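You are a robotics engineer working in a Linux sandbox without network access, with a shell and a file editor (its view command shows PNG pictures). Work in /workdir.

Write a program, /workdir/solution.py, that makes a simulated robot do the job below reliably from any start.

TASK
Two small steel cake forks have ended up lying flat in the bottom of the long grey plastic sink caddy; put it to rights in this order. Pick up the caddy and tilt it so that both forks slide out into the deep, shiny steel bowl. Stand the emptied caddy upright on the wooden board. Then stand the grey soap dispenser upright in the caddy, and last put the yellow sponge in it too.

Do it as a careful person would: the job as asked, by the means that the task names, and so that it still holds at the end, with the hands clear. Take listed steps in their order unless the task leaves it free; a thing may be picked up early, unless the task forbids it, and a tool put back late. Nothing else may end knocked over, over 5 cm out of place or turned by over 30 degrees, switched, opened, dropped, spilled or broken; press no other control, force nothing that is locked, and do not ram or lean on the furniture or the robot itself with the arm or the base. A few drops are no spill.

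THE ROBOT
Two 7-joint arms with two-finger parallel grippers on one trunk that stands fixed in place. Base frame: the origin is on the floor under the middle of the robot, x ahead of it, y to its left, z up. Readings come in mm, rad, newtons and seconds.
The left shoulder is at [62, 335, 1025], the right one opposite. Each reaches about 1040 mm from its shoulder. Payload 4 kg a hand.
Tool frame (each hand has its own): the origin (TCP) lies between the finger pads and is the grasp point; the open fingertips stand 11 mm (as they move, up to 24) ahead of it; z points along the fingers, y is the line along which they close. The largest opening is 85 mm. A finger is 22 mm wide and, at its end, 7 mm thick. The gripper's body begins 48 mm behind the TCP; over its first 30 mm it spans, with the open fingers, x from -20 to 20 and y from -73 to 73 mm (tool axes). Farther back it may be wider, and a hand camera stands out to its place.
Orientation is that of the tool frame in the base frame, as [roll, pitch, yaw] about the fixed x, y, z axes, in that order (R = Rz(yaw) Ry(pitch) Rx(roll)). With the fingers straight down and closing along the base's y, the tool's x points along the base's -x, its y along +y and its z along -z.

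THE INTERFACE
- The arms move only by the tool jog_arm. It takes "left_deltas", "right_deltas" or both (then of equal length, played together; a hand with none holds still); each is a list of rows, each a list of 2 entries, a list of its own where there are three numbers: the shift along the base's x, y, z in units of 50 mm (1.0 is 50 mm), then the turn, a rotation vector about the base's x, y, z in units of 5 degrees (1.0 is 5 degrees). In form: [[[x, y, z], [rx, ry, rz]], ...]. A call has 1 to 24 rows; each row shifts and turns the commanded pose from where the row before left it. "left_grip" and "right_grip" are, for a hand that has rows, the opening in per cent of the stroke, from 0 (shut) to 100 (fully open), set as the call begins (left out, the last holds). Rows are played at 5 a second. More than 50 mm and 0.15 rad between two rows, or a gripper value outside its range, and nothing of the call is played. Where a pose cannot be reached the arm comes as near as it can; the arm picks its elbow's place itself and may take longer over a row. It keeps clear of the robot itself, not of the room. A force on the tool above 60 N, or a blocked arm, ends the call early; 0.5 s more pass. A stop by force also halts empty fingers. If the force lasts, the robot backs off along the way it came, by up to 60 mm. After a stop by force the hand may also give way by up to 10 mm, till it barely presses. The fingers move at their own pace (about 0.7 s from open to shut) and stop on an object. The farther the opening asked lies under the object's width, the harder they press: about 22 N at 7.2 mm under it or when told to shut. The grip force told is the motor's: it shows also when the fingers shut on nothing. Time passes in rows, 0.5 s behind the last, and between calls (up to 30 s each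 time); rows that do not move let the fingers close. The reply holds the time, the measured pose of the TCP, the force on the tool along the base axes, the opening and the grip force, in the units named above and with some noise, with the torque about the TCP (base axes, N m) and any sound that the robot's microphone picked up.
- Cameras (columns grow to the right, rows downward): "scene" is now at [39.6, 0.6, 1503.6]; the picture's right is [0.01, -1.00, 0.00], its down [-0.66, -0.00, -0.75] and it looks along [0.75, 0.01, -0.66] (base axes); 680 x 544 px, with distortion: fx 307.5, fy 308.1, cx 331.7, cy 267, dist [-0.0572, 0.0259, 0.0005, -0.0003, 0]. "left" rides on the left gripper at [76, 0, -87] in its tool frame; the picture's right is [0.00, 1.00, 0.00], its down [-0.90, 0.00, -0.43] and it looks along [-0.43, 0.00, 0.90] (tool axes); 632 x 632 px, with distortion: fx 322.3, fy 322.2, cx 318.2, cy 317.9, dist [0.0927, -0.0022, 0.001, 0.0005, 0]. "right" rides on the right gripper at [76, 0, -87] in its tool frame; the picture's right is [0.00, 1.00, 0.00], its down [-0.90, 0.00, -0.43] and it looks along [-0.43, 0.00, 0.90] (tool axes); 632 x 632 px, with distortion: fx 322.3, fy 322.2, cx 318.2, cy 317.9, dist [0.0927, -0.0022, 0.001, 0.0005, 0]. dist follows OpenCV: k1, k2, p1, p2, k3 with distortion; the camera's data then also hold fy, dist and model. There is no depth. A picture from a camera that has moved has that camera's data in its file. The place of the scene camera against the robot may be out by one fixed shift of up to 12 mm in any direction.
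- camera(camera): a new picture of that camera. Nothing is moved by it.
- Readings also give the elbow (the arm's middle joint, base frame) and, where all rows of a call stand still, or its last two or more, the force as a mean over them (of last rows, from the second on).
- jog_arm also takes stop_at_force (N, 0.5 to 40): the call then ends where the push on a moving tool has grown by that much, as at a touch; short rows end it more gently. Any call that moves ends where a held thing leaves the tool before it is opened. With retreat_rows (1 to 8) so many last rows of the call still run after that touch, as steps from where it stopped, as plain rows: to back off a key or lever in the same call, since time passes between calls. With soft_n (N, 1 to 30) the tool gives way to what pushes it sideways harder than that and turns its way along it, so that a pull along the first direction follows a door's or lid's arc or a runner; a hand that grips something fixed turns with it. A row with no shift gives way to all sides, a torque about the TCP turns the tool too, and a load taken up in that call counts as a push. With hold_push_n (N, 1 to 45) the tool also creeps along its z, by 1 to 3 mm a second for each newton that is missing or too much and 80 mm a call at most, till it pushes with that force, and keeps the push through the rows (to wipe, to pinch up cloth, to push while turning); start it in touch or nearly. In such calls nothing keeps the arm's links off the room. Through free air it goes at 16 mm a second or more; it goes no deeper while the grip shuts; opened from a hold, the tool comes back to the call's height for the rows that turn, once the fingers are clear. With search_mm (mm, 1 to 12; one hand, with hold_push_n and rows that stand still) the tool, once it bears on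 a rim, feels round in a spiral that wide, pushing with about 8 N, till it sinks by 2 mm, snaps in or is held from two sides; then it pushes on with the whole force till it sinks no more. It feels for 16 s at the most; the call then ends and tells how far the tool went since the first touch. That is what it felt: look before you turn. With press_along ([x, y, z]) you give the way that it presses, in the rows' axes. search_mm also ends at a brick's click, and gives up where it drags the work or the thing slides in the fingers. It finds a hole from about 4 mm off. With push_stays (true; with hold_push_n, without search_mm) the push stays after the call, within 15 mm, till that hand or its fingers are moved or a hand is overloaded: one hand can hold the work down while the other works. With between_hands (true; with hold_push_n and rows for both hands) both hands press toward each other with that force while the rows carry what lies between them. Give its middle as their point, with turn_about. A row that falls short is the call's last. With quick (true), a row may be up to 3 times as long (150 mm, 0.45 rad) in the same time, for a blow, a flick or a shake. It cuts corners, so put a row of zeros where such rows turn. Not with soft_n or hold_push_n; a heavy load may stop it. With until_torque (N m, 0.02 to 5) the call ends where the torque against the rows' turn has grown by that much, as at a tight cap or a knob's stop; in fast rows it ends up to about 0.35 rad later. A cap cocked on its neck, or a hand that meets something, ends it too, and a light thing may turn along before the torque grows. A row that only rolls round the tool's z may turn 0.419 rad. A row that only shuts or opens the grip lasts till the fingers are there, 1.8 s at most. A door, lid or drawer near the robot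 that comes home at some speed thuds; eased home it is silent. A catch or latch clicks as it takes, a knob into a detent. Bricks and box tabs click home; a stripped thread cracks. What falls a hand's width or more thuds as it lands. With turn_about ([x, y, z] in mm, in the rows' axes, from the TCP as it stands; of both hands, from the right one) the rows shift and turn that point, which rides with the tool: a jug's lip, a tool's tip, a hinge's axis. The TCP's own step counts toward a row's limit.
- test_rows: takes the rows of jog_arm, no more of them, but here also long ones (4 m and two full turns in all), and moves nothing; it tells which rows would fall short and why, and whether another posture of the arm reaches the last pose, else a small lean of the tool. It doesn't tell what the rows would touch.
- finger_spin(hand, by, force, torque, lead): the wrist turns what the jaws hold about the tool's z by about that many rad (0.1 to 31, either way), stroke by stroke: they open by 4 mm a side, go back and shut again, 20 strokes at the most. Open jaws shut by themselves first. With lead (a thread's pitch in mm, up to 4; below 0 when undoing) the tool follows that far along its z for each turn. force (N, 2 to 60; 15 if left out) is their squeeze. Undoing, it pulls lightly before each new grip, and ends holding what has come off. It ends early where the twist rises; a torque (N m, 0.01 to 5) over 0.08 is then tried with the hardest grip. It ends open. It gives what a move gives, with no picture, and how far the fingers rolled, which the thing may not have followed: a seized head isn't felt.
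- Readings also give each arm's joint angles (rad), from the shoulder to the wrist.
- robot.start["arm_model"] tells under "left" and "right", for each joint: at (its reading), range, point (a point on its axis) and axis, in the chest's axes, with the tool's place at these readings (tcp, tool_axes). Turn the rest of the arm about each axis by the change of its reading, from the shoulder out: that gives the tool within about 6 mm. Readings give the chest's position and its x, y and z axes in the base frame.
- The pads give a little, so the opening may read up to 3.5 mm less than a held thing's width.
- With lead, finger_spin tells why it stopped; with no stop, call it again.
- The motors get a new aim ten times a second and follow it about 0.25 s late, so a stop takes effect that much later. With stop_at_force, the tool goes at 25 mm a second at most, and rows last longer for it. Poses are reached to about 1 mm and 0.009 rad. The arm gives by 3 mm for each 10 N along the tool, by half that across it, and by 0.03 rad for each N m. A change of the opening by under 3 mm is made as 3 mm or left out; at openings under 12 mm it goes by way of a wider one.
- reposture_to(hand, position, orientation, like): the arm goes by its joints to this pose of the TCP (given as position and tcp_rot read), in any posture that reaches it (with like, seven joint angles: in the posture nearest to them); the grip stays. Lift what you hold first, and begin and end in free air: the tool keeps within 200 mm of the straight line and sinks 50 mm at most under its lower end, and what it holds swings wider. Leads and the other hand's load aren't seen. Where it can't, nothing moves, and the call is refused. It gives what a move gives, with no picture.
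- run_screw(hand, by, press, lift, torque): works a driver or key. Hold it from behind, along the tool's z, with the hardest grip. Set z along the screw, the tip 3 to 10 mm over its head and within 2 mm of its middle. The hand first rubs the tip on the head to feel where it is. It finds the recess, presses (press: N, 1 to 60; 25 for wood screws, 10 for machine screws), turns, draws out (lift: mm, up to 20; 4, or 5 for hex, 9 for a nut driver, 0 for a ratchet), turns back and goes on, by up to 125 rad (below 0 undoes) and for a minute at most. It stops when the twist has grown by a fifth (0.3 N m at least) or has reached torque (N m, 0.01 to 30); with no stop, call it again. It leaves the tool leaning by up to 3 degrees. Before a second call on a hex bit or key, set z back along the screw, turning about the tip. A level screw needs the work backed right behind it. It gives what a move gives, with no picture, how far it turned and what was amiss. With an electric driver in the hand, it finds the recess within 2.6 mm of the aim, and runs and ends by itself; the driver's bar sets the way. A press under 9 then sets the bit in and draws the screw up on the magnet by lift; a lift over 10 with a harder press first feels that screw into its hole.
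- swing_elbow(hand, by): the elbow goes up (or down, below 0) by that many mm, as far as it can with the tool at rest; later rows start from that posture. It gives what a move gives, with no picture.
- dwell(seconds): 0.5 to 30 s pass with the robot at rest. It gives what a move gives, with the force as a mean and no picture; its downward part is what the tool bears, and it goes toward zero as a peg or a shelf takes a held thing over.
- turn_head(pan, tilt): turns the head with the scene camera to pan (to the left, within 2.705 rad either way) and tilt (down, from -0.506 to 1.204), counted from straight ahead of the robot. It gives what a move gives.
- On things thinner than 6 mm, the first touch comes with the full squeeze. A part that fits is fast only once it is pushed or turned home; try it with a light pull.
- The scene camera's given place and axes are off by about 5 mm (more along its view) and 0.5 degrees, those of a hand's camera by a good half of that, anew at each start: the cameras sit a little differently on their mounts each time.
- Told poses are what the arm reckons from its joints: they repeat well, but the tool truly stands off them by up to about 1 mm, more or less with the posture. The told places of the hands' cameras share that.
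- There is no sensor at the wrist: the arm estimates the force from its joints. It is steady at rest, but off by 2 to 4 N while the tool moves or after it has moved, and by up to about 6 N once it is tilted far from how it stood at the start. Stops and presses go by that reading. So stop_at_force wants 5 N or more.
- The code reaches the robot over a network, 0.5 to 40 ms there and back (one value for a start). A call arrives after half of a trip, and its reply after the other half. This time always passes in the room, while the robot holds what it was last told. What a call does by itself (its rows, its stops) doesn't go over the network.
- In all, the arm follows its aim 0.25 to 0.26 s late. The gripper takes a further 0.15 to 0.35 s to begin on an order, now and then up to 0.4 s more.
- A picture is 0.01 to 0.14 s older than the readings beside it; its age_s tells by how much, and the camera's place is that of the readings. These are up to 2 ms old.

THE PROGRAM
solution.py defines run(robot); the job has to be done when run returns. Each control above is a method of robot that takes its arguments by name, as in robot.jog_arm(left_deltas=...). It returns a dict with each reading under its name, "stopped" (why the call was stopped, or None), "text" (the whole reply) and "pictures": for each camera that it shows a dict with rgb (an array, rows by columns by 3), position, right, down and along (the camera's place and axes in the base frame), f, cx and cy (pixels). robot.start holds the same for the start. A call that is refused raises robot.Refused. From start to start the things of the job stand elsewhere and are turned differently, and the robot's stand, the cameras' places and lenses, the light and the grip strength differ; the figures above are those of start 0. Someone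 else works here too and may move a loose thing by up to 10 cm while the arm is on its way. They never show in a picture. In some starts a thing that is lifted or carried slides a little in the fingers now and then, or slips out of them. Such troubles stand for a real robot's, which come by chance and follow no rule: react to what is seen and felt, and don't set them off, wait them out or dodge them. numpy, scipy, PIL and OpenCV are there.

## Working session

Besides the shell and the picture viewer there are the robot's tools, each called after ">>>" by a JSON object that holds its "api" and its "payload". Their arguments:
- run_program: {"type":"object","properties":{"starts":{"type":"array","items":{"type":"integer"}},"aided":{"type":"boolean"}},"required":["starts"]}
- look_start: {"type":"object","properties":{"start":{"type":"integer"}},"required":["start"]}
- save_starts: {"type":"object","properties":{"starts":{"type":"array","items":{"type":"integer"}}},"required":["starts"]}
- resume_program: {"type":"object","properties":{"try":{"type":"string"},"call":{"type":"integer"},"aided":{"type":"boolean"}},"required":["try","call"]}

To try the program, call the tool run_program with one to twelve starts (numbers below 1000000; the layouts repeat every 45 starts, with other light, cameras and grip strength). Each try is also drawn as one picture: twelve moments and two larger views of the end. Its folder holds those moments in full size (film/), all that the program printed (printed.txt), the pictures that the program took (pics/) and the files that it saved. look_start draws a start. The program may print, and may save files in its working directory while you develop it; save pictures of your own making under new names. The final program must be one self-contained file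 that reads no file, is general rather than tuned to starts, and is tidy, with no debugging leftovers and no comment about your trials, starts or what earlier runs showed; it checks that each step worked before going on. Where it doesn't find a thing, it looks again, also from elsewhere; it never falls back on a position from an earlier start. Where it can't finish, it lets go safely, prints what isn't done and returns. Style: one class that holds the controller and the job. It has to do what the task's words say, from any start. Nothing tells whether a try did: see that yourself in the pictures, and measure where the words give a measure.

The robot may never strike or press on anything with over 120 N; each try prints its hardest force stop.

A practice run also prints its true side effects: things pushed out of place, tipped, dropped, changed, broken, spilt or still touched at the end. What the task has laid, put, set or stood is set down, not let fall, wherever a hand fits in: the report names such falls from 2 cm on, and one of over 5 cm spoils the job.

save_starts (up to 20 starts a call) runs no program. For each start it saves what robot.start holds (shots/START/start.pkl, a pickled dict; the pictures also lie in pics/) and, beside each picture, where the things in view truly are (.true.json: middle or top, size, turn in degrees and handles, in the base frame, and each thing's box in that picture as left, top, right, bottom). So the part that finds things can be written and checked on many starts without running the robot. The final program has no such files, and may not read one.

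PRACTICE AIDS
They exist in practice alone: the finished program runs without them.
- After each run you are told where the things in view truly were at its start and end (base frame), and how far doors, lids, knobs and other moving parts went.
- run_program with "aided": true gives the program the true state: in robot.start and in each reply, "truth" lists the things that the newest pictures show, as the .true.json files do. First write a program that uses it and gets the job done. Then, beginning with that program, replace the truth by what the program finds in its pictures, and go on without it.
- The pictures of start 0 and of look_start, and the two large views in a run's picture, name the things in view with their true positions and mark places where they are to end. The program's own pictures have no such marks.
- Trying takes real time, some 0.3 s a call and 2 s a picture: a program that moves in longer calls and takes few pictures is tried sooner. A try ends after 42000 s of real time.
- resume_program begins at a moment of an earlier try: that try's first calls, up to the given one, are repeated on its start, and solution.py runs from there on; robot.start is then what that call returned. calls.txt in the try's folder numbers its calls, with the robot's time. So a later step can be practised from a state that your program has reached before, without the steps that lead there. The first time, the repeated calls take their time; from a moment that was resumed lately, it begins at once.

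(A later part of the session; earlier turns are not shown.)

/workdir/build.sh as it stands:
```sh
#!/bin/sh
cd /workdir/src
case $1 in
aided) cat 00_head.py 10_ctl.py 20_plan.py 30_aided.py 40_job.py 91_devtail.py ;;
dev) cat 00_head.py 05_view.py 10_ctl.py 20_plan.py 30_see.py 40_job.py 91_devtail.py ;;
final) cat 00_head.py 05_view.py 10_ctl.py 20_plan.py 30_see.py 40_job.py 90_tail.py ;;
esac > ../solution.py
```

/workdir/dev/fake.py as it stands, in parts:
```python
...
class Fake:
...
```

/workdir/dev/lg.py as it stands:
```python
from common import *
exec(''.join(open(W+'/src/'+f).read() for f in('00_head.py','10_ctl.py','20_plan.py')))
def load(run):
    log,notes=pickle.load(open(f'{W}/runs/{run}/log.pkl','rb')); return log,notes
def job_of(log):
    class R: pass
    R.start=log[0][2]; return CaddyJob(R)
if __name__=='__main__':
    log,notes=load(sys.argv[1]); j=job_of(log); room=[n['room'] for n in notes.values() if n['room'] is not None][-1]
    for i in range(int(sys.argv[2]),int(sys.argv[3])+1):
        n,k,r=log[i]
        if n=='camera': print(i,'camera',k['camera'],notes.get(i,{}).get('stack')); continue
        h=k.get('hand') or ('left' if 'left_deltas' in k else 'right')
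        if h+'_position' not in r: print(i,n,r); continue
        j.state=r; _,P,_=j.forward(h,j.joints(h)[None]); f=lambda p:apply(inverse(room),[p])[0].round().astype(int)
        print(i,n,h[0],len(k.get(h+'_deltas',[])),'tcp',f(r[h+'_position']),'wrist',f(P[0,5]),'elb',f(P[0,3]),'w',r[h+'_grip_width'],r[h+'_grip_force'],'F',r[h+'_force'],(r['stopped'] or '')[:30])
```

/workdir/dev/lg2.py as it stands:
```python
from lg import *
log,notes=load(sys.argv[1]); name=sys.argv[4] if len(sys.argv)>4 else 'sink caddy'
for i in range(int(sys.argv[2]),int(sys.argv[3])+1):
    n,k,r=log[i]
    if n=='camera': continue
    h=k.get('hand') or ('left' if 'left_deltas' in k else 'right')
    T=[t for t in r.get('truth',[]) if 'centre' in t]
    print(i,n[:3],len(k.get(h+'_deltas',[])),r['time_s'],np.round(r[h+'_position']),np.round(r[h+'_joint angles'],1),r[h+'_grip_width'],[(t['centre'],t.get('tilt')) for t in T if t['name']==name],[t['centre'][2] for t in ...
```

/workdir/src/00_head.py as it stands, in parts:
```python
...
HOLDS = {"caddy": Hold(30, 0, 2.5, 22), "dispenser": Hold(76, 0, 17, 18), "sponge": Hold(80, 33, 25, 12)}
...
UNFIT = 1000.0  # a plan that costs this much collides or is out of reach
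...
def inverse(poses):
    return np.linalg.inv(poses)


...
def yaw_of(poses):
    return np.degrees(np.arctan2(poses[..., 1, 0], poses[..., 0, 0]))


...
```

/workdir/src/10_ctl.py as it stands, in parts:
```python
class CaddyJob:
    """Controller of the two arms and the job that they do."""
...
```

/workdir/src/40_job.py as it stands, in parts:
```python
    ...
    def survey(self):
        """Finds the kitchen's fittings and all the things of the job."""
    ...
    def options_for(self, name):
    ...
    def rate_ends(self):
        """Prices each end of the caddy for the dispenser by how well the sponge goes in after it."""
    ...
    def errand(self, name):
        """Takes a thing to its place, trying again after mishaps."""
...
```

View /workdir/pics/z.png

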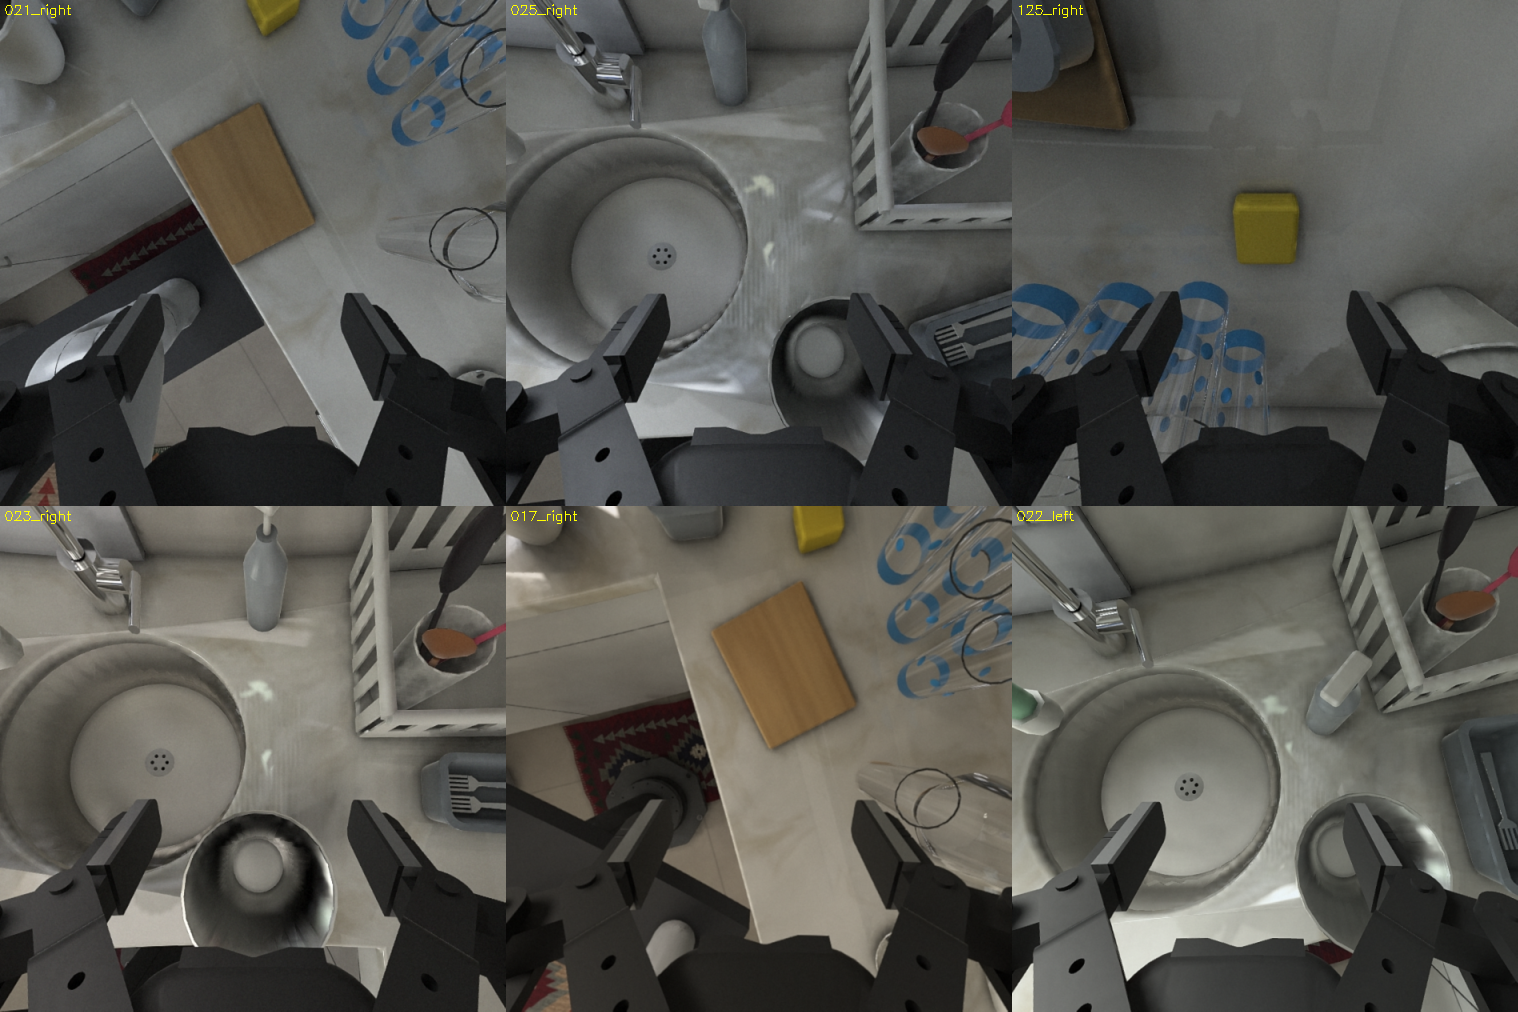

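```bash
cd /workdir/dev && export OMP_NUM_THREADS=1; cat > dbg3.py <<'E'
from fake import *
n=int(sys.argv[1]); name=sys.argv[2]; f=Fake(n,int(os.environ.get('SEED',0))); j=CaddyJob(f); j.survey()
for k in HOLDS:
    if k==name: break
    j.errand(k)
print({k:((inverse(j.room)@v)[:2,3].round(),yaw_of(inverse(j.room)@v).round()) for k,v in j.things.items()},j.end_costs, yaw_of(j.room))
old=j.trace
def trace(hand,q,paths,opening,load=None,cost=0.,**k):
    live=[int((np.zeros(len(q))+cost<UNFIT).sum())]; qq=q; c=cost
    for t in range(paths.shape[1]):
        qq,c=old(hand,qq,paths[:,t:t+1],opening,load,c,**k); live.append(int((c<UNFIT).sum()))
    print(hand,load and load[0],live,np.sort(c)[:3].round()); return qq,c
j.trace=trace
if name=='dispenser': j.trace=old; j.rate_ends(); print(j.end_costs); j.trace=trace
print(len(j.options_for(name)))
E
(SEED=1 python3 dbg3.py 3 sponge | tail -12 > /tmp/a.txt & SEED=1 python3 dbg3.py 23 sponge | tail -12 >/tmp/b.txt; wait); cat /tmp/a.txt /tmp/b.txt
```

```text
grasp caddy right 18 [ 59. -41.  43.] 165.0
 down -3.0
grasp dispenser right 12 [ 0.  0. 72.] 110.0
 down -3.0
{'caddy': (array([-218., -126.]), np.float64(167.0)), 'bowl': (array([142.,  96.]), np.float64(167.0)), 'board': (array([-218., -126.]), np.float64(-13.0)), 'sponge': (array([ -69., -221.]), np.float64(80.0)), 'dispenser': (array([-271., -114.]), np.float64(-28.0))} [0.         8.63565034] 0.0
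right None [454, 360, 360, 334, 300, 239] [1. 1. 1.]
right sponge [912, 912, 800, 568, 568, 527, 468, 442, 417, 387, 365, 360, 341, 324, 264, 204, 156, 91] [2. 2. 2.]
right sponge [91, 56, 50, 50] [8. 8. 8.]
right None [50, 50, 50, 50, 50, 46, 46] [8. 8. 8.]
9
grasp caddy right 16 [ 62. -41.  43.] 155.0
 down -3.0
grasp dispenser left 2 [ 0.  0. 72.] 110.0
 down -3.0
{'caddy': (array([-158., -154.]), np.float64(-10.0)), 'bowl': (array([120.,  72.]), np.float64(119.0)), 'board': (array([-158., -154.]), np.float64(-10.0)), 'sponge': (array([  26., -327.]), np.float64(79.0)), 'dispenser': (array([-105., -164.]), np.float64(35.0))} [0 0] 45.00000000000001
left None [12, 6, 6, 0, 0, 0] [1000. 1000. 1000.]
right None [66, 0, 0, 0, 0, 0] [1000. 1000. 1000.]
0
```

```bash
cd /workdir && ./build.sh aided && python3 -c "import ast;ast.parse(open('solution.py').read())"
```

```text
(no output)
```

>>> {"api": "run_program", "payload": {"starts": [2,15,7,34,76,5,9,10,13,18], "aided": true}}

```text
start 2: the program ran to its end; ended at 253 s after 150 calls; force stops 0; side effects: none; picture: runs/010_start2/film.png
truly, at the start (base frame, mm): sink caddy middle [774.0, 16.0, 927.0], turned -132.0 degrees; small steel mixing bowl middle [652.0, 134.0, 956.0], turned -130.0 degrees; cake fork middle [784.0, 6.0, 907.0], turned -132.0 degrees; cake fork middle [763.0, 25.0, 907.0], turned -132.0 degrees; sandwich board middle [622.0, -232.0, 906.0], turned 128.0 degrees; washing-up liquid dispenser middle [889.0, 385.0, 962.0], turned 139.0 degrees; sink caddy top [774.0, 16.0, 906.0], turned -132.0 degrees; dish sponge middle [827.0, -191.0, 915.0]
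truly, at the end (base frame, mm): sink caddy middle [624.0, -238.0, 939.0], turned 128.0 degrees; small steel mixing bowl middle [652.0, 134.0, 956.0], turned -130.0 degrees; cake fork middle [655.0, 101.0, 962.0], turned 119.0 degrees; cake fork middle [676.0, 93.0, 968.0], turned 126.0 degrees; sandwich board middle [622.0, -232.0, 906.0], turned 128.0 degrees; washing-up liquid dispenser middle [591.0, -196.0, 980.0], turned 127.0 degrees; sink caddy top [624.0, -238.0, 918.0], turned 128.0 degrees; dish sponge middle [646.0, -272.0, 933.0]; blue dish cloth middle [252.0, 559.0, 916.0], its own corners [[170.0, 519.0, 901.0], [274.0, 482.0, 902.0], [372.0, 554.0, 901.0], [201.0, 667.0, 924.0]], 51% lying open; soap pump middle [603.0, -187.0, 1072.0], slid to -0.0 (shut 0.0, open 14.0); water glass middle [580.0, -453.0, 963.0], turned -20.0 degrees; black patterned coffee cup middle [377.0, -641.0, 931.0], turned -26.0 degrees; tap spout middle [675.0, 533.0, 1117.0], turned to 0.0 degrees (shut -35.0, open 50.0); glass water jug middle [572.0, -580.0, 1008.0], turned -155.0 degrees; black patterned coffee saucer middle [370.0, -638.0, 908.0], turned -45.0 degrees
truly, parts that move: tap spout turns from -35 (shut) to 50 (open) degrees: 0 at the start, 0 to 0 on the way, 0 at the end; kitchen tap lever turns from 0 (shut) to 48 (open) degrees: -0 at the start, -0 to -0 on the way, -0 at the end; soap pump slides from 0 (shut) to 14 (open) mm: -0 at the start, -0 to -0 on the way, -0 at the end; corner drawer slides from 0 (shut) to 379 (open) mm: 0 at the start, 0 to 0 on the way, 0 at the end
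grasp caddy right 14 [62. 41. 43.] 155.0
STOPPED 32 jog_arm stopped in row 9 (right hand): the held thing left the tool; the commanded pose is now the measured one
Trying again: the caddy slipped out.
grasp caddy right 14 [62. 41. 43.] 155.0
  load caddy [ 0.  2. -6.] tilt 77.0 79 w 6.0
  load caddy [ 1.  3. -5.] tilt 88.0 91 w 6.0
  load caddy [ 2.  5. -3.] tilt 118.0 121 w 6.0
  load caddy [ 2. -5. -6.] tilt 0.0 7 w 6.0
 down 1.4
grasp dispenser left 2 [ 0.  0. 72.] 110.0
 down -0.2
grasp sponge right 24 [ 0.  0. 30.] 134.0
 down -1.9

start 15: the program ran to its end; ended at 223 s after 136 calls; force stops 0; side effects: none; picture: runs/010_start15/film.png
truly, at the start (base frame, mm): sink caddy middle [861.0, -50.0, 927.0], turned -58.0 degrees; small steel mixing bowl middle [733.0, 123.0, 956.0], turned -45.0 degrees; cake fork middle [873.0, -43.0, 907.0], turned -58.0 degrees; sandwich board middle [614.0, -236.0, 906.0], turned 135.0 degrees; washing-up liquid dispenser middle [824.0, 441.0, 963.0], turned 29.0 degrees; sink caddy top [861.0, -50.0, 906.0], turned -58.0 degrees; dish sponge middle [827.0, -191.0, 915.0]
truly, at the end (base frame, mm): sink caddy middle [614.0, -235.0, 939.0], turned -61.0 degrees; small steel mixing bowl middle [733.0, 123.0, 956.0], turned -45.0 degrees; cake fork middle [734.0, 110.0, 951.0], turned 93.0 degrees; cake fork middle [704.0, 93.0, 964.0], turned 43.0 degrees; sandwich board middle [614.0, -236.0, 906.0], turned 135.0 degrees; washing-up liquid dispenser middle [587.0, -188.0, 980.0], turned -60.0 degrees; sink caddy top [614.0, -235.0, 918.0], turned -61.0 degrees; dish sponge middle [633.0, -263.0, 933.0]; soap pump middle [574.0, -195.0, 1072.0], slid to -0.0 (shut 0.0, open 14.0); blue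 dish cloth middle [252.0, 559.0, 916.0], its own corners [[170.0, 519.0, 901.0], [274.0, 482.0, 902.0], [372.0, 554.0, 901.0], [201.0, 667.0, 924.0]], 51% lying open; water glass middle [580.0, -453.0, 963.0], turned -20.0 degrees; black patterned coffee cup middle [377.0, -641.0, 931.0], turned -26.0 degrees; tap spout middle [675.0, 533.0, 1117.0], turned to 0.0 degrees (shut -35.0, open 50.0); glass water jug middle [572.0, -580.0, 1008.0], turned -155.0 degrees; black patterned coffee saucer middle [370.0, -638.0, 908.0], turned -45.0 degrees
truly, parts that move: tap spout turns from -35 (shut) to 50 (open) degrees: 0 at the start, 0 to 0 on the way, 0 at the end; soap pump slides from 0 (shut) to 14 (open) mm: -0 at the start, -0 to -0 on the way, -0 at the end; kitchen tap lever turns from 0 (shut) to 48 (open) degrees: -0 at the start, -0 to -0 on the way, -0 at the end; corner drawer slides from 0 (shut) to 379 (open) mm: 0 at the start, 0 to 0 on the way, 0 at the end
grasp caddy right 34 [98. -0. 47.] 135.0
  load caddy [14.  0. -0.] tilt 73.0 76 w 6.0
  load caddy [13.  1.  4.] tilt 88.0 91 w 6.0
  load caddy [12.  0.  9.] tilt 118.0 121 w 6.0
 down -2.0
grasp dispenser left 3 [ 0.  0. 72.] 120.0
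 down 0.0
grasp sponge right 20 [ 0.  0. 30.] 156.0
 down -2.3

start 7: the program ran to its end; ended at 208 s after 126 calls; force stops 0; side effects: none; picture: runs/010_start7/film.png
truly, at the start (base frame, mm): sink caddy middle [810.0, 0.0, 927.0], turned -143.0 degrees; small steel mixing bowl middle [649.0, 134.0, 956.0], turned 14.0 degrees; cake fork middle [819.0, -11.0, 907.0], turned -143.0 degrees; cake fork middle [802.0, 11.0, 907.0], turned -143.0 degrees; sandwich board middle [651.0, -249.0, 906.0], turned -123.0 degrees; washing-up liquid dispenser middle [805.0, 247.0, 962.0], turned -98.0 degrees; sink caddy top [810.0, 0.0, 906.0], turned -143.0 degrees; dish sponge middle [827.0, -191.0, 915.0]
truly, at the end (base frame, mm): sink caddy middle [649.0, -247.0, 939.0], turned -123.0 degrees; small steel mixing bowl middle [649.0, 134.0, 956.0], turned 14.0 degrees; cake fork middle [649.0, 178.0, 965.0], turned -103.0 degrees; cake fork middle [667.0, 103.0, 961.0], turned 92.0 degrees; sandwich board middle [651.0, -249.0, 906.0], turned -123.0 degrees; washing-up liquid dispenser middle [620.0, -292.0, 980.0], turned -123.0 degrees; sink caddy top [649.0, -247.0, 918.0], turned -123.0 degrees; dish sponge middle [666.0, -210.0, 933.0]; soap pump middle [607.0, -284.0, 1072.0], slid to -0.0 (shut 0.0, open 14.0); blue dish cloth middle [252.0, 559.0, 916.0], its own corners [[170.0, 519.0, 901.0], [274.0, 482.0, 902.0], [372.0, 554.0, 901.0], [201.0, 667.0, 924.0]], 51% lying open; water glass middle [580.0, -453.0, 963.0], turned -20.0 degrees; black patterned coffee cup middle [377.0, -641.0, 931.0], turned -26.0 degrees; tap spout middle [675.0, 533.0, 1117.0], turned to 0.0 degrees (shut -35.0, open 50.0); glass water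 jug middle [572.0, -580.0, 1008.0], turned -155.0 degrees; black patterned coffee saucer middle [370.0, -638.0, 908.0], turned -45.0 degrees
truly, parts that move: tap spout turns from -35 (shut) to 50 (open) degrees: 0 at the start, 0 to 0 on the way, 0 at the end; soap pump slides from 0 (shut) to 14 (open) mm: -0 at the start, -0 to -0 on the way, -0 at the end; kitchen tap lever turns from 0 (shut) to 48 (open) degrees: -0 at the start, -0 to -0 on the way, -0 at the end; corner drawer slides from 0 (shut) to 379 (open) mm: 0 at the start, 0 to 0 on the way, 0 at the end
grasp caddy right 16 [ 62. -41.  43.] 155.0
 down -0.6
grasp dispenser left 3 [ 0.  0. 72.] 120.0
 down 0.5
grasp sponge left 26 [ 0.  0. 30.] 134.0
 down -2.8

start 34: the program ran to its end; ended at 197 s after 131 calls; force stops 0; side effects: none; picture: runs/010_start34/film.png
truly, at the start (base frame, mm): sink caddy middle [347.0, -560.0, 927.0], turned 169.0 degrees; small steel mixing bowl middle [376.0, -377.0, 956.0], turned -77.0 degrees; cake fork middle [344.0, -574.0, 907.0], turned 169.0 degrees; cake fork middle [350.0, -546.0, 907.0], turned 169.0 degrees; sandwich board middle [60.0, -662.0, 906.0], turned -174.0 degrees; washing-up liquid dispenser middle [763.0, -304.0, 963.0], turned 6.0 degrees; sink caddy top [347.0, -560.0, 906.0], turned 169.0 degrees; dish sponge middle [250.0, -720.0, 915.0]; hob spark button middle [355.0, 375.0, 964.0], slid to -0.0 (shut 0.0, open 3.0); front left hob knob middle [435.0, 375.0, 970.0], turned to 0.0 degrees (shut 0.0, open 160.0); back left hob knob middle [520.0, 375.0, 970.0], turned to 0.0 degrees (shut 0.0, open 160.0); steel soup pot lid middle [455.0, 555.0, 1089.0], turned -90.0 degrees; blue dish cloth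 middle [374.0, 217.0, 916.0], its own corners [[287.0, 247.0, 901.0], [335.0, 147.0, 902.0], [454.0, 129.0, 901.0], [414.0, 329.0, 924.0]], 51% lying open; steel soup pot middle [455.0, 555.0, 1027.0], turned -90.0 degrees; front right hob knob middle [605.0, 375.0, 970.0], turned to 0.0 degrees (shut 0.0, open 160.0); back right hob knob middle [690.0, 375.0, 970.0], turned to 0.0 degrees (shut 0.0, open 160.0)
truly, at the end (base frame, mm): sink caddy middle [61.0, -661.0, 939.0], turned 6.0 degrees; small steel mixing bowl middle [375.0, -377.0, 956.0], turned -78.0 degrees; cake fork middle [349.0, -378.0, 956.0], turned 42.0 degrees; cake fork middle [365.0, -341.0, 960.0], turned -33.0 degrees; sandwich board middle [60.0, -662.0, 906.0], turned -175.0 degrees; washing-up liquid dispenser middle [8.0, -667.0, 980.0], turned -159.0 degrees; sink caddy top [61.0, -661.0, 918.0], turned 6.0 degrees; dish sponge middle [110.0, -651.0, 933.0]; front left hob knob middle [435.0, 375.0, 970.0], turned to 0.0 degrees (shut 0.0, open 160.0); hob spark button middle [355.0, 375.0, 964.0], slid to -0.0 (shut 0.0, open 3.0); back left hob knob middle [520.0, 375.0, 970.0], turned to 0.0 degrees (shut 0.0, open 160.0); steel soup pot middle [455.0, 555.0, 1027.0], turned -90.0 degrees; serving spoon middle [580.0, -521.0, 1005.0], turned 119.0 degrees; front right hob knob middle [605.0, 375.0, 970.0], turned to 0.0 degrees (shut 0.0, open 160.0); blue dish cloth middle [374.0, 217.0, 916.0], its own corners [[287.0, 247.0, 901.0], [335.0, 147.0, 902.0], [454.0, 129.0, 901.0], [414.0, 329.0, 924.0]], 51% lying open; serving spoon middle [602.0, -556.0, 1003.0], turned -82.0 degrees
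truly, parts that move: hob spark button slides from 0 (shut) to 3 (open) mm: -0 at the start, -0 to -0 on the way, -0 at the end; front left hob knob turns from 0 (shut) to 160 (open) degrees: 0 at the start, 0 to 0 on the way, 0 at the end; back left hob knob turns from 0 (shut) to 160 (open) degrees: 0 at the start, 0 to 0 on the way, 0 at the end; front right hob knob turns from 0 (shut) to 160 (open) degrees: 0 at the start, 0 to 0 on the way, 0 at the end; back right hob knob turns from 0 (shut) to 160 (open) degrees: 0 at the start, 0 to 0 on the way, 0 at the end; tap spout turns from -35 (shut) to 50 (open) degrees: 0 at the start, 0 to 0 on the way, 0 at the end; corner drawer slides from 0 (shut) to 379 (open) mm: 0 at the start, 0 to 0 on the way, 0 at the end; soap pump slides from 0 (shut) to 14 (open) mm: -0 at the start, -0 to -0 on the way, -0 at the end
grasp caddy right 34 [59. 41. 43.] 165.0
 down 0.0
grasp dispenser right 4 [ 0.  0. 72.] 110.0
 down -0.0
grasp sponge right 9 [ 0.  0. 30.] 156.0
 down -2.3

start 76: the program ran to its end; ended at 179 s after 121 calls; force stops 0; side effects: none; picture: runs/010_start76/film.png
truly, at the start (base frame, mm): sink caddy middle [477.0, -637.0, 927.0], turned -84.0 degrees; small steel mixing bowl middle [468.0, -363.0, 956.0], turned -93.0 degrees; cake fork middle [491.0, -635.0, 907.0], turned -84.0 degrees; cake fork middle [463.0, -639.0, 907.0], turned -84.0 degrees; sandwich board middle [291.0, -566.0, 906.0], turned -93.0 degrees; washing-up liquid dispenser middle [887.0, -337.0, 963.0], turned -150.0 degrees; sink caddy top [477.0, -637.0, 906.0], turned -84.0 degrees; dish sponge middle [350.0, -720.0, 915.0]; hob spark button middle [455.0, 375.0, 964.0], slid to -0.0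 (shut 0.0, open 3.0); front left hob knob middle [535.0, 375.0, 970.0], turned to 0.0 degrees (shut 0.0, open 160.0); blue dish cloth middle [474.0, 217.0, 916.0], its own corners [[387.0, 247.0, 901.0], [435.0, 147.0, 902.0], [554.0, 129.0, 901.0], [514.0, 329.0, 924.0]], 51% lying open; steel soup pot lid middle [555.0, 555.0, 1089.0], turned -90.0 degrees; back left hob knob middle [620.0, 375.0, 970.0], turned to 0.0 degrees (shut 0.0, open 160.0); steel soup pot middle [555.0, 555.0, 1027.0], turned -90.0 degrees; front right hob knob middle [705.0, 375.0, 970.0], turned to 0.0 degrees (shut 0.0, open 160.0); hob drawer middle [576.0, 379.0, 764.0], slid to 0.0 (shut 0.0, open 379.0)
truly, at the end (base frame, mm): sink caddy middle [294.0, -566.0, 939.0], turned -93.0 degrees; small steel mixing bowl middle [468.0, -363.0, 956.0], turned -93.0 degrees; cake fork middle [486.0, -368.0, 953.0], turned 15.0 degrees; cake fork middle [476.0, -375.0, 953.0], turned -37.0 degrees; sandwich board middle [291.0, -566.0, 906.0], turned -93.0 degrees; washing-up liquid dispenser middle [297.0, -512.0, 980.0], turned 102.0 degrees; sink caddy top [294.0, -566.0, 918.0], turned -93.0 degrees; dish sponge middle [291.0, -605.0, 933.0]; soap pump middle [312.0, -509.0, 1072.0], slid to -0.0 (shut 0.0, open 14.0); hob spark button middle [455.0, 375.0, 964.0], slid to -0.0 (shut 0.0, open 3.0); steel soup pot lid middle [555.0, 555.0, 1089.0], turned -90.0 degrees; front left hob knob middle [535.0, 375.0, 970.0], turned to 0.0 degrees (shut 0.0, open 160.0); steel soup pot middle [555.0, 555.0, 1027.0], turned -90.0 degrees; back left hob knob middle [620.0, 375.0, 970.0], turned to 0.0 degrees (shut 0.0, open 160.0); blue dish cloth middle [474.0, 217.0, 916.0], its own corners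 [[387.0, 247.0, 901.0], [435.0, 147.0, 902.0], [554.0, 129.0, 901.0], [514.0, 329.0, 924.0]], 51% lying open; front right hob knob middle [705.0, 375.0, 970.0], turned to 0.0 degrees (shut 0.0, open 160.0)
truly, parts that move: hob spark button slides from 0 (shut) to 3 (open) mm: -0 at the start, -0 to -0 on the way, -0 at the end; front left hob knob turns from 0 (shut) to 160 (open) degrees: 0 at the start, 0 to 0 on the way, 0 at the end; back left hob knob turns from 0 (shut) to 160 (open) degrees: 0 at the start, 0 to 0 on the way, 0 at the end; front right hob knob turns from 0 (shut) to 160 (open) degrees: 0 at the start, 0 to 0 on the way, 0 at the end; hob drawer slides from 0 (shut) to 379 (open) mm: 0 at the start, 0 to 0 on the way, 0 at the end; tap spout turns from -35 (shut) to 50 (open) degrees: 0 at the start, 0 to 0 on the way, 0 at the end; front right flame sensor slides from 0 (shut) to 4 (open) mm: -0 at the start, -0 to -0 on the way, -0 at the end; soap pump slides from 0 (shut) to 14 (open) mm: -0 at the start, -0 to -0 on the way, -0 at the end
grasp caddy right 14 [-62.  41.  43.] 155.0
 down -0.6
grasp dispenser right 7 [ 0.  0. 72.] 120.0
 down 0.2
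grasp sponge right 8 [ 0.  0. 30.] 156.0
 down -2.8

start 5: the program ran to its end; ended at 316 s after 178 calls; force stops 0; side effects: none; picture: runs/010_start5/film.png
truly, at the start (base frame, mm): sink caddy middle [844.0, -23.0, 927.0], turned -58.0 degrees; small steel mixing bowl middle [675.0, 92.0, 956.0], turned 47.0 degrees; cake fork middle [856.0, -15.0, 907.0], turned -58.0 degrees; sandwich board middle [626.0, -211.0, 906.0], turned 48.0 degrees; washing-up liquid dispenser middle [779.0, 221.0, 962.0], turned -178.0 degrees; sink caddy top [844.0, -23.0, 906.0], turned -58.0 degrees; dish sponge middle [827.0, -191.0, 915.0]
truly, at the end (base frame, mm): sink caddy middle [621.0, -212.0, 939.0], turned -132.0 degrees; small steel mixing bowl middle [675.0, 92.0, 956.0], turned 47.0 degrees; cake fork middle [704.0, 114.0, 963.0], turned -161.0 degrees; cake fork middle [633.0, 103.0, 965.0], turned -45.0 degrees; sandwich board middle [626.0, -211.0, 906.0], turned 48.0 degrees; washing-up liquid dispenser middle [659.0, -170.0, 980.0], turned 165.0 degrees; sink caddy top [621.0, -212.0, 918.0], turned -132.0 degrees; dish sponge middle [604.0, -232.0, 933.0]; blue dish cloth middle [252.0, 559.0, 916.0], its own corners [[170.0, 519.0, 901.0], [274.0, 482.0, 902.0], [372.0, 554.0, 901.0], [201.0, 667.0, 924.0]], 51% lying open; water glass middle [580.0, -453.0, 963.0], turned -20.0 degrees; black patterned coffee cup middle [377.0, -641.0, 931.0], turned -26.0 degrees; tap spout middle [675.0, 533.0, 1117.0], turned to 0.0 degrees (shut -35.0, open 50.0); glass water jug middle [572.0, -580.0, 1008.0], turned -155.0 degrees; black patterned coffee saucer middle [370.0, -638.0, 908.0], turned -45.0 degrees; soap pump middle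 [662.0, -156.0, 1072.0], slid to -0.0 (shut 0.0, open 14.0)
truly, parts that move: tap spout turns from -35 (shut) to 50 (open) degrees: 0 at the start, 0 to 0 on the way, 0 at the end; soap pump slides from 0 (shut) to 14 (open) mm: -0 at the start, -0 to -0 on the way, -0 at the end; kitchen tap lever turns from 0 (shut) to 48 (open) degrees: -0 at the start, -0 to -0 on the way, -0 at the end; plate wall cupboard door turns from 0 (shut) to 92 (open) degrees: 0 at the start, 0 to 0 on the way, 0 at the end; spice wall cupboard door turns from 0 (shut) to 92 (open) degrees: 0 at the start, 0 to 0 on the way, 0 at the end; corner drawer slides from 0 (shut) to 379 (open) mm: 0 at the start, 0 to 0 on the way, 0 at the end
grasp caddy right 25 [98. -0. 47.] 135.0
  load caddy [ 7.  0. -0.] tilt 73.0 76 w 5.9
  load caddy [7. 1. 1.] tilt 88.0 91 w 5.9
Trying again: the forks stay in the caddy.
  load caddy [ 0. -1. -7.] tilt 0.0 6 w 5.9
 down 5.7
grasp caddy right 24 [-98.   0.  47.] 135.0
 down -0.7
grasp dispenser left 4 [ 0.  0. 72.] 110.0
 down -0.2
grasp sponge right 19 [ 0.  0. 30.] 156.0
 down -2.8

start 9: the program ran to its end; ended at 210 s after 128 calls; force stops 0; side effects: none; picture: runs/010_start9/film.png
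truly, at the start (base frame, mm): sink caddy middle [874.0, 3.0, 927.0], turned 146.0 degrees; small steel mixing bowl middle [635.0, 126.0, 956.0], turned 132.0 degrees; cake fork middle [866.0, -9.0, 907.0], turned 146.0 degrees; cake fork middle [882.0, 15.0, 907.0], turned 146.0 degrees; sandwich board middle [622.0, -198.0, 906.0], turned 67.0 degrees; washing-up liquid dispenser middle [875.0, 434.0, 963.0], turned 23.0 degrees; sink caddy top [874.0, 3.0, 906.0], turned 146.0 degrees; dish sponge middle [827.0, -191.0, 915.0]
truly, at the end (base frame, mm): sink caddy middle [619.0, -204.0, 939.0], turned 80.0 degrees; small steel mixing bowl middle [635.0, 126.0, 956.0], turned 132.0 degrees; cake fork middle [624.0, 170.0, 967.0], turned -62.0 degrees; cake fork middle [605.0, 155.0, 965.0], turned -58.0 degrees; sandwich board middle [622.0, -198.0, 906.0], turned 67.0 degrees; washing-up liquid dispenser middle [610.0, -257.0, 980.0], turned -11.0 degrees; sink caddy top [619.0, -204.0, 918.0], turned 80.0 degrees; dish sponge middle [620.0, -162.0, 933.0]; soap pump middle [607.0, -272.0, 1072.0], slid to -0.0 (shut 0.0, open 14.0); blue dish cloth middle [252.0, 559.0, 916.0], its own corners [[170.0, 519.0, 901.0], [274.0, 482.0, 902.0], [372.0, 554.0, 901.0], [201.0, 667.0, 924.0]], 51% lying open; water glass middle [580.0, -453.0, 963.0], turned -20.0 degrees; black patterned coffee cup middle [377.0, -641.0, 931.0], turned -26.0 degrees; tap spout middle [675.0, 533.0, 1117.0], turned to 0.0 degrees (shut -35.0, open 50.0); glass water jug middle [572.0, -580.0, 1008.0], turned -155.0 degrees; black patterned coffee saucer middle [370.0, -638.0, 908.0], turned -45.0 degrees
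truly, parts that move: tap spout turns from -35 (shut) to 50 (open) degrees: 0 at the start, 0 to 0 on the way, 0 at the end; kitchen tap lever turns from 0 (shut) to 48 (open) degrees: -0 at the start, -0 to -0 on the way, -0 at the end; soap pump slides from 0 (shut) to 14 (open) mm: -0 at the start, -0 to -0 on the way, -0 at the end; corner drawer slides from 0 (shut) to 379 (open) mm: 0 at the start, 0 to 0 on the way, 0 at the end; plate wall cupboard door turns from 0 (shut) to 92 (open) degrees: 0 at the start, 0 to 0 on the way, 0 at the end
grasp caddy left 16 [65. 41. 43.] 145.0
  load caddy [-2. -4.  6.] tilt 0.0 5 w 5.9
 down 0.9
grasp dispenser left 2 [ 0.  0. 72.] 120.0
 down -0.1
grasp sponge left 11 [ 0.  0. 30.] 124.0
 down -2.1

start 10: the program ran to its end; ended at 146 s after 87 calls; force stops 0; side effects: soap bottle tipped; soap bottle was dropped, not set down; picture: runs/010_start10/film.png
truly, at the start (base frame, mm): sink caddy middle [899.0, -23.0, 927.0], turned 144.0 degrees; small steel mixing bowl middle [691.0, 117.0, 956.0], turned 95.0 degrees; cake fork middle [891.0, -34.0, 907.0], turned 144.0 degrees; cake fork middle [908.0, -11.0, 907.0], turned 144.0 degrees; sandwich board middle [563.0, -247.0, 906.0], turned -47.0 degrees; washing-up liquid dispenser middle [829.0, 437.0, 963.0], turned -158.0 degrees; sink caddy top [899.0, -23.0, 906.0], turned 144.0 degrees; dish sponge middle [827.0, -191.0, 915.0]
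truly, at the end (base frame, mm): sink caddy middle [566.0, -248.0, 939.0], turned 133.0 degrees; small steel mixing bowl middle [692.0, 117.0, 956.0], turned 95.0 degrees; cake fork middle [676.0, 116.0, 953.0], turned -161.0 degrees; cake fork middle [678.0, 103.0, 953.0], turned 31.0 degrees; sandwich board middle [563.0, -247.0, 906.0], turned -47.0 degrees; washing-up liquid dispenser middle [815.0, 515.0, 934.0], turned -168.0 degrees; sink caddy top [566.0, -248.0, 918.0], turned 133.0 degrees; dish sponge middle [827.0, -191.0, 915.0]; blue dish cloth middle [252.0, 559.0, 916.0], its own corners [[170.0, 519.0, 901.0], [274.0, 482.0, 902.0], [372.0, 554.0, 901.0], [201.0, 667.0, 924.0]], 51% lying open; water glass middle [580.0, -453.0, 963.0], turned -20.0 degrees; black patterned coffee cup middle [377.0, -641.0, 931.0], turned -26.0 degrees; tap spout middle [675.0, 533.0, 1117.0], turned to 0.0 degrees (shut -35.0, open 50.0); glass water jug middle [572.0, -580.0, 1008.0], turned -155.0 degrees; black patterned coffee saucer middle [370.0, -638.0, 908.0], turned -45.0 degrees
truly, parts that move: tap spout turns from -35 (shut) to 50 (open) degrees: 0 at the start, 0 to 0 on the way, 0 at the end; soap pump slides from 0 (shut) to 14 (open) mm: -0 at the start, -0 to -0 on the way, -0 at the end; kitchen tap lever turns from 0 (shut) to 48 (open) degrees: -0 at the start, -0 to -0 on the way, -0 at the end; corner drawer slides from 0 (shut) to 379 (open) mm: 0 at the start, 0 to 0 on the way, 0 at the end; glass wall cupboard door turns from 0 (shut) to 92 (open) degrees: 0 at the start, 0 to 0 on the way, 0 at the end
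grasp caddy left 16 [65. 41. 43.] 145.0
 down 3.1
grasp dispenser left 3 [ 0.  0. 72.] 120.0
STOPPED 78 jog_arm stopped in row 4 (left hand): the held thing left the tool; the commanded pose is now the measured one
Trying again: the dispenser slipped out.
Not done: tipped dispenser

start 13: the program ran to its end; ended at 237 s after 150 calls; force stops 0; side effects: none; picture: runs/010_start13/film.png
truly, at the start (base frame, mm): sink caddy middle [817.0, -37.0, 927.0], turned 57.0 degrees; small steel mixing bowl middle [699.0, 120.0, 956.0], turned 82.0 degrees; cake fork middle [829.0, -45.0, 907.0], turned 57.0 degrees; sandwich board middle [623.0, -185.0, 906.0], turned -103.0 degrees; washing-up liquid dispenser middle [855.0, 472.0, 962.0], turned -172.0 degrees; sink caddy top [817.0, -37.0, 906.0], turned 57.0 degrees; dish sponge middle [827.0, -191.0, 915.0]
truly, at the end (base frame, mm): sink caddy middle [620.0, -184.0, 939.0], turned 77.0 degrees; small steel mixing bowl middle [699.0, 120.0, 956.0], turned 82.0 degrees; cake fork middle [651.0, 106.0, 967.0], turned -172.0 degrees; cake fork middle [684.0, 122.0, 952.0], turned 146.0 degrees; sandwich board middle [623.0, -185.0, 906.0], turned -103.0 degrees; washing-up liquid dispenser middle [633.0, -132.0, 980.0], turned 152.0 degrees; sink caddy top [620.0, -184.0, 918.0], turned 77.0 degrees; dish sponge middle [603.0, -233.0, 933.0]; blue dish cloth middle [252.0, 559.0, 916.0], its own corners [[170.0, 519.0, 901.0], [274.0, 482.0, 902.0], [372.0, 554.0, 901.0], [201.0, 667.0, 924.0]], 51% lying open; water glass middle [580.0, -453.0, 963.0], turned -20.0 degrees; black patterned coffee cup middle [377.0, -641.0, 931.0], turned -26.0 degrees; tap spout middle [675.0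, 533.0, 1117.0], turned to 0.0 degrees (shut -35.0, open 50.0); glass water jug middle [572.0, -580.0, 1008.0], turned -155.0 degrees; black patterned coffee saucer middle [370.0, -638.0, 908.0], turned -45.0 degrees; soap pump middle [640.0, -119.0, 1072.0], slid to -0.0 (shut 0.0, open 14.0)
truly, parts that move: tap spout turns from -35 (shut) to 50 (open) degrees: 0 at the start, 0 to 0 on the way, 0 at the end; kitchen tap lever turns from 0 (shut) to 48 (open) degrees: -0 at the start, -0 to -0 on the way, -0 at the end; soap pump slides from 0 (shut) to 14 (open) mm: -0 at the start, -0 to -0 on the way, -0 at the end; corner drawer slides from 0 (shut) to 379 (open) mm: 0 at the start, 0 to 0 on the way, 0 at the end; glass wall cupboard door turns from 0 (shut) to 92 (open) degrees: 0 at the start, 0 to 0 on the way, 0 at the end
grasp caddy right 20 [-62.  41.  43.] 155.0
STOPPED 33 jog_arm stopped in row 5 (right hand): the held thing left the tool; the commanded pose is now the measured one
Trying again: the caddy slipped out.
grasp caddy right 23 [-62.  41.  43.] 155.0
 down -0.7
grasp dispenser left 3 [ 0.  0. 72.] 120.0
 down -0.5
grasp sponge left 23 [ 0.  0. 30.] 124.0
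 down -3.1

start 18: the program ran to its end; ended at 247 s after 161 calls; force stops 0; side effects: none; picture: runs/010_start18/film.png
truly, at the start (base frame, mm): sink caddy middle [859.0, -35.0, 927.0], turned -41.0 degrees; small steel mixing bowl middle [679.0, 126.0, 956.0], turned -136.0 degrees; cake fork middle [869.0, -24.0, 907.0], turned -41.0 degrees; cake fork middle [850.0, -45.0, 907.0], turned -41.0 degrees; sandwich board middle [617.0, -218.0, 906.0], turned -4.0 degrees; washing-up liquid dispenser middle [904.0, 399.0, 962.0], turned -55.0 degrees; sink caddy top [859.0, -35.0, 906.0], turned -41.0 degrees; dish sponge middle [827.0, -191.0, 915.0]
truly, at the end (base frame, mm): sink caddy middle [859.0, -35.0, 927.0], turned -41.0 degrees; small steel mixing bowl middle [680.0, 129.0, 956.0], turned -143.0 degrees; cake fork middle [869.0, -24.0, 907.0], turned -41.0 degrees; cake fork middle [850.0, -45.0, 907.0], turned -41.0 degrees; sandwich board middle [617.0, -218.0, 906.0], turned -4.0 degrees; washing-up liquid dispenser middle [904.0, 399.0, 962.0], turned -55.0 degrees; sink caddy top [859.0, -35.0, 906.0], turned -41.0 degrees; dish sponge middle [827.0, -191.0, 915.0]; blue dish cloth middle [252.0, 559.0, 916.0], its own corners [[170.0, 519.0, 901.0], [274.0, 482.0, 902.0], [372.0, 554.0, 901.0], [201.0, 667.0, 924.0]], 51% lying open; water glass middle [580.0, -453.0, 963.0], turned -20.0 degrees; black patterned coffee cup middle [377.0, -641.0, 931.0], turned -26.0 degrees; tap spout middle [675.0, 533.0, 1117.0], turned to 0.0 degrees (shut -35.0, open 50.0); glass water jug middle [572.0, -580.0, 1008.0], turned -155.0 degrees; black patterned coffee saucer middle [370.0, -638.0, 908.0], turned -45.0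 degrees
truly, parts that move: tap spout turns from -35 (shut) to 50 (open) degrees: 0 at the start, 0 to 0 on the way, 0 at the end; kitchen tap lever turns from 0 (shut) to 48 (open) degrees: -0 at the start, -0 to -0 on the way, -0 at the end; soap pump slides from 0 (shut) to 14 (open) mm: -0 at the start, -0 to -0 on the way, -0 at the end; glass wall cupboard door turns from 0 (shut) to 92 (open) degrees: 0 at the start, 0 to 0 on the way, 0 at the end
grasp caddy left 16 [-65.  41.  43.] 145.0
Trying again: the fingers ran into something at the caddy.
grasp caddy left 17 [-65.  41.  43.] 145.0
Trying again: the fingers ran into something at the caddy.
grasp caddy left 19 [-65.  41.  43.] 145.0
Trying again: the fingers ran into something at the caddy.
grasp caddy left 17 [-65.  41.  43.] 145.0
Trying again: the fingers ran into something at the caddy.
grasp caddy left 20 [-65.  41.  43.] 145.0
Trying again: the fingers ran into something at the caddy.
grasp caddy left 18 [-65.  41.  43.] 145.0
Trying again: the fingers ran into something at the caddy.
grasp caddy left 19 [-65.  41.  43.] 145.0
Trying again: the fingers ran into something at the caddy.
grasp caddy left 19 [-65.  41.  43.] 145.0
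Trying again: the fingers ran into something at the caddy.
Not done: the caddy is not in its place
```

```bash
cd /workdir/dev && python3 lg2.py 010_start10 70 80 "washing-up liquid dispenser" | cut -c1-200; echo; python3 lg2.py 010_start2 28 33 | cut -c1-200;  echo; python3 lg2.py 010_start13 28 34 | cut -c1-200; echo; python3 lg.py 010_start18 24 36 | cut -c1-200
```

```text
70 jog 1 122.1 [ 775.  368. 1022.] [ 0.1  0.8 -0.5  1.2 -1.6 -1.3  1.2] 75.9 [([829.0, 437.0, 963.0], 0)] []  
72 jog 4 123.5 [809. 410. 993.] [ 0.   0.9 -0.5  1.2 -1.6 -1.2  1.3] 75.9 [([829.0, 437.0, 963.0], 0)] []  
74 jog 8 125.7 [829. 437. 971.] [-0.   1.  -0.5  1.1 -1.6 -1.2  1.3] 75.9 [([829.0, 437.0, 963.0], 0)] []  
75 jog 4 128.2 [829. 437. 972.] [-0.   1.  -0.5  1.1 -1.6 -1.2  1.3] 54.9 [([827.0, 439.0, 963.0], 0)] []  
76 jog 5 129.7 [ 829.  437. 1007.] [-0.   0.9 -0.5  1.1 -1.6 -1.2  1.3] 54.9 [([827.0, 439.0, 998.0], 0)] []  
78 jog 24 131.2 [ 829.  437. 1085.] [-0.   0.9 -0.5  1.  -1.7 -1.2  1.5] 6.5 [([815.0, 515.0, 934.0], 82)] []  stopped in row 4 (left hand): the held thing left the tool; 
79 jog 4 133.3 [ 829.  437. 1085.] [-0.   0.9 -0.5  1.  -1.7 -1.2  1.5] 85.3 [([815.0, 515.0, 934.0], 82)] []  
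80 rep 0 135.3 [ 802.  144. 1206.] [ 0.2  0.6 -0.5  1.2 -1.7 -0.9  1.6] 85.3 [([815.0, 515.0, 934.0], 82)] []  

28 jog 9 56.5 [763. -58. 943.] [ 0.2  0.9 -0.1  0.9 -0.1  1.   0.6] 30.5 [([774.0, 16.0, 927.0], 0)] [907.0, 907.0]  
29 jog 4 58.4 [763. -57. 947.] [ 0.2  0.9 -0.1  0.8 -0.1  1.   0.6] 6.0 [([776.0, 14.0, 930.0], 3)] [910.0, 909.0]  
30 jog 5 60.0 [763. -58. 978.] [ 0.2  0.9 -0.1  0.8 -0.1  1.1  0.6] 6.0 [([776.0, 12.0, 959.0], 4)] [940.0, 938.0]  
32 jog 24 62.6 [ 718.  -54. 1080.] [ 0.2  0.8 -0.1  0.7 -0.2  1.3  0.3] 0.0 [([696.0, -44.0, 927.0], 0)] [907.0, 907.0]  stopped in row 9 (right hand): the held thing left the tool;
33 jog 4 64.8 [ 718.  -54. 1080.] [ 0.2  0.8 -0.1  0.7 -0.2  1.3  0.3] 85.2 [([696.0, -44.0, 927.0], 0)] [907.0, 907.0]  

29 jog 9 55.0 [749. -68. 943.] [ 0.   1.  -0.5  0.9  0.2  1.1  0.6] 30.0 [([817.0, -37.0, 927.0], 0)] [907.0, 907.0]  
30 jog 4 56.9 [750. -67. 947.] [ 0.   0.9 -0.5  0.9  0.2  1.   0.6] 6.0 [([815.0, -36.0, 929.0], 3)] [910.0, 909.0]  
31 jog 5 58.4 [748. -67. 979.] [ 0.1  0.9 -0.5  0.8  0.2  1.1  0.6] 6.0 [([813.0, -36.0, 960.0], 4)] [941.0, 939.0]  
33 jog 24 60.3 [ 722.  -74. 1072.] [ 0.1  0.8 -0.6  0.7  0.2  1.3  0.6] 0.0 [([803.0, -43.0, 927.0], 0)] [907.0, 907.0]  stopped in row 5 (right hand): the held thing left the tool;
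34 jog 4 62.4 [ 722.  -74. 1072.] [ 0.1  0.8 -0.6  0.7  0.2  1.3  0.6] 85.2 [([803.0, -43.0, 927.0], 0)] [907.0, 907.0]  

24 reposture_to l 0 tcp [ 188   95 1229] wrist [ 133  304 1452] elb [ -50  557 1411] w 29.6 0.1 F [-1.0, 1.5, 1.1] 
25 reposture_to l 0 tcp [ 167  -28 1025] wrist [ 155  150 1278] elb [  30  437 1311] w 29.6 0.0 F [0.1, 0.3, -0.7] 
26 jog_arm l 1 tcp [ 169  -27 1025] wrist [ 157  149 1279] elb [  31  436 1309] w 29.6 0.1 F [0.1, 0.8, -0.9] 
27 camera left ['close_on', 'pick_up', 'errand', 'run', 'run']
28 jog_arm l 4 tcp [171 -62 976] wrist [ 160  116 1228] elb [  39  403 1272] w 29.6 0.0 F [-0.7, -0.2, 0.9] 
29 camera left ['close_on', 'pick_up', 'errand', 'run', 'run']
30 jog_arm l 8 tcp [173 -79 965] wrist [ 161   92 1223] elb [  37  380 1246] w 29.6 0.0 F [0.5, 0.8, 2.2] stopped in row 8 (left hand): 
31 jog_arm l 4 tcp [173 -79 965] wrist [ 161   93 1223] elb [  37  381 1247] w 29.6 0.0 F [0.4, 1.0, 2.6] 
32 jog_arm l 6 tcp [ 168  -28 1024] wrist [ 154  150 1277] elb [  30  437 1311] w 29.6 0.1 F [0.5, -0.5, -0.7] 
33 jog_arm l 4 tcp [ 168  -28 1024] wrist [ 154  150 1276] elb [  30  437 1311] w 85.1 0.1 F [0.7, -0.4, -0.4] 
34 reposture_to l 0 tcp [ 197  315 1161] wrist [ 159  451 1437] elb [-102  627 1438] w 85.1 0.0 F [0.1, -0.5, -0.3] 
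35 reposture_to l 0 tcp [  19  523 1240] wrist [ -18  757 1439] elb [-330  754 1405] w 85.1 0.0 F [-0.7, -0.3, 0.4] 
36 camera scene ['overview', 'errand', 'run', 'run', '_run_code']
```

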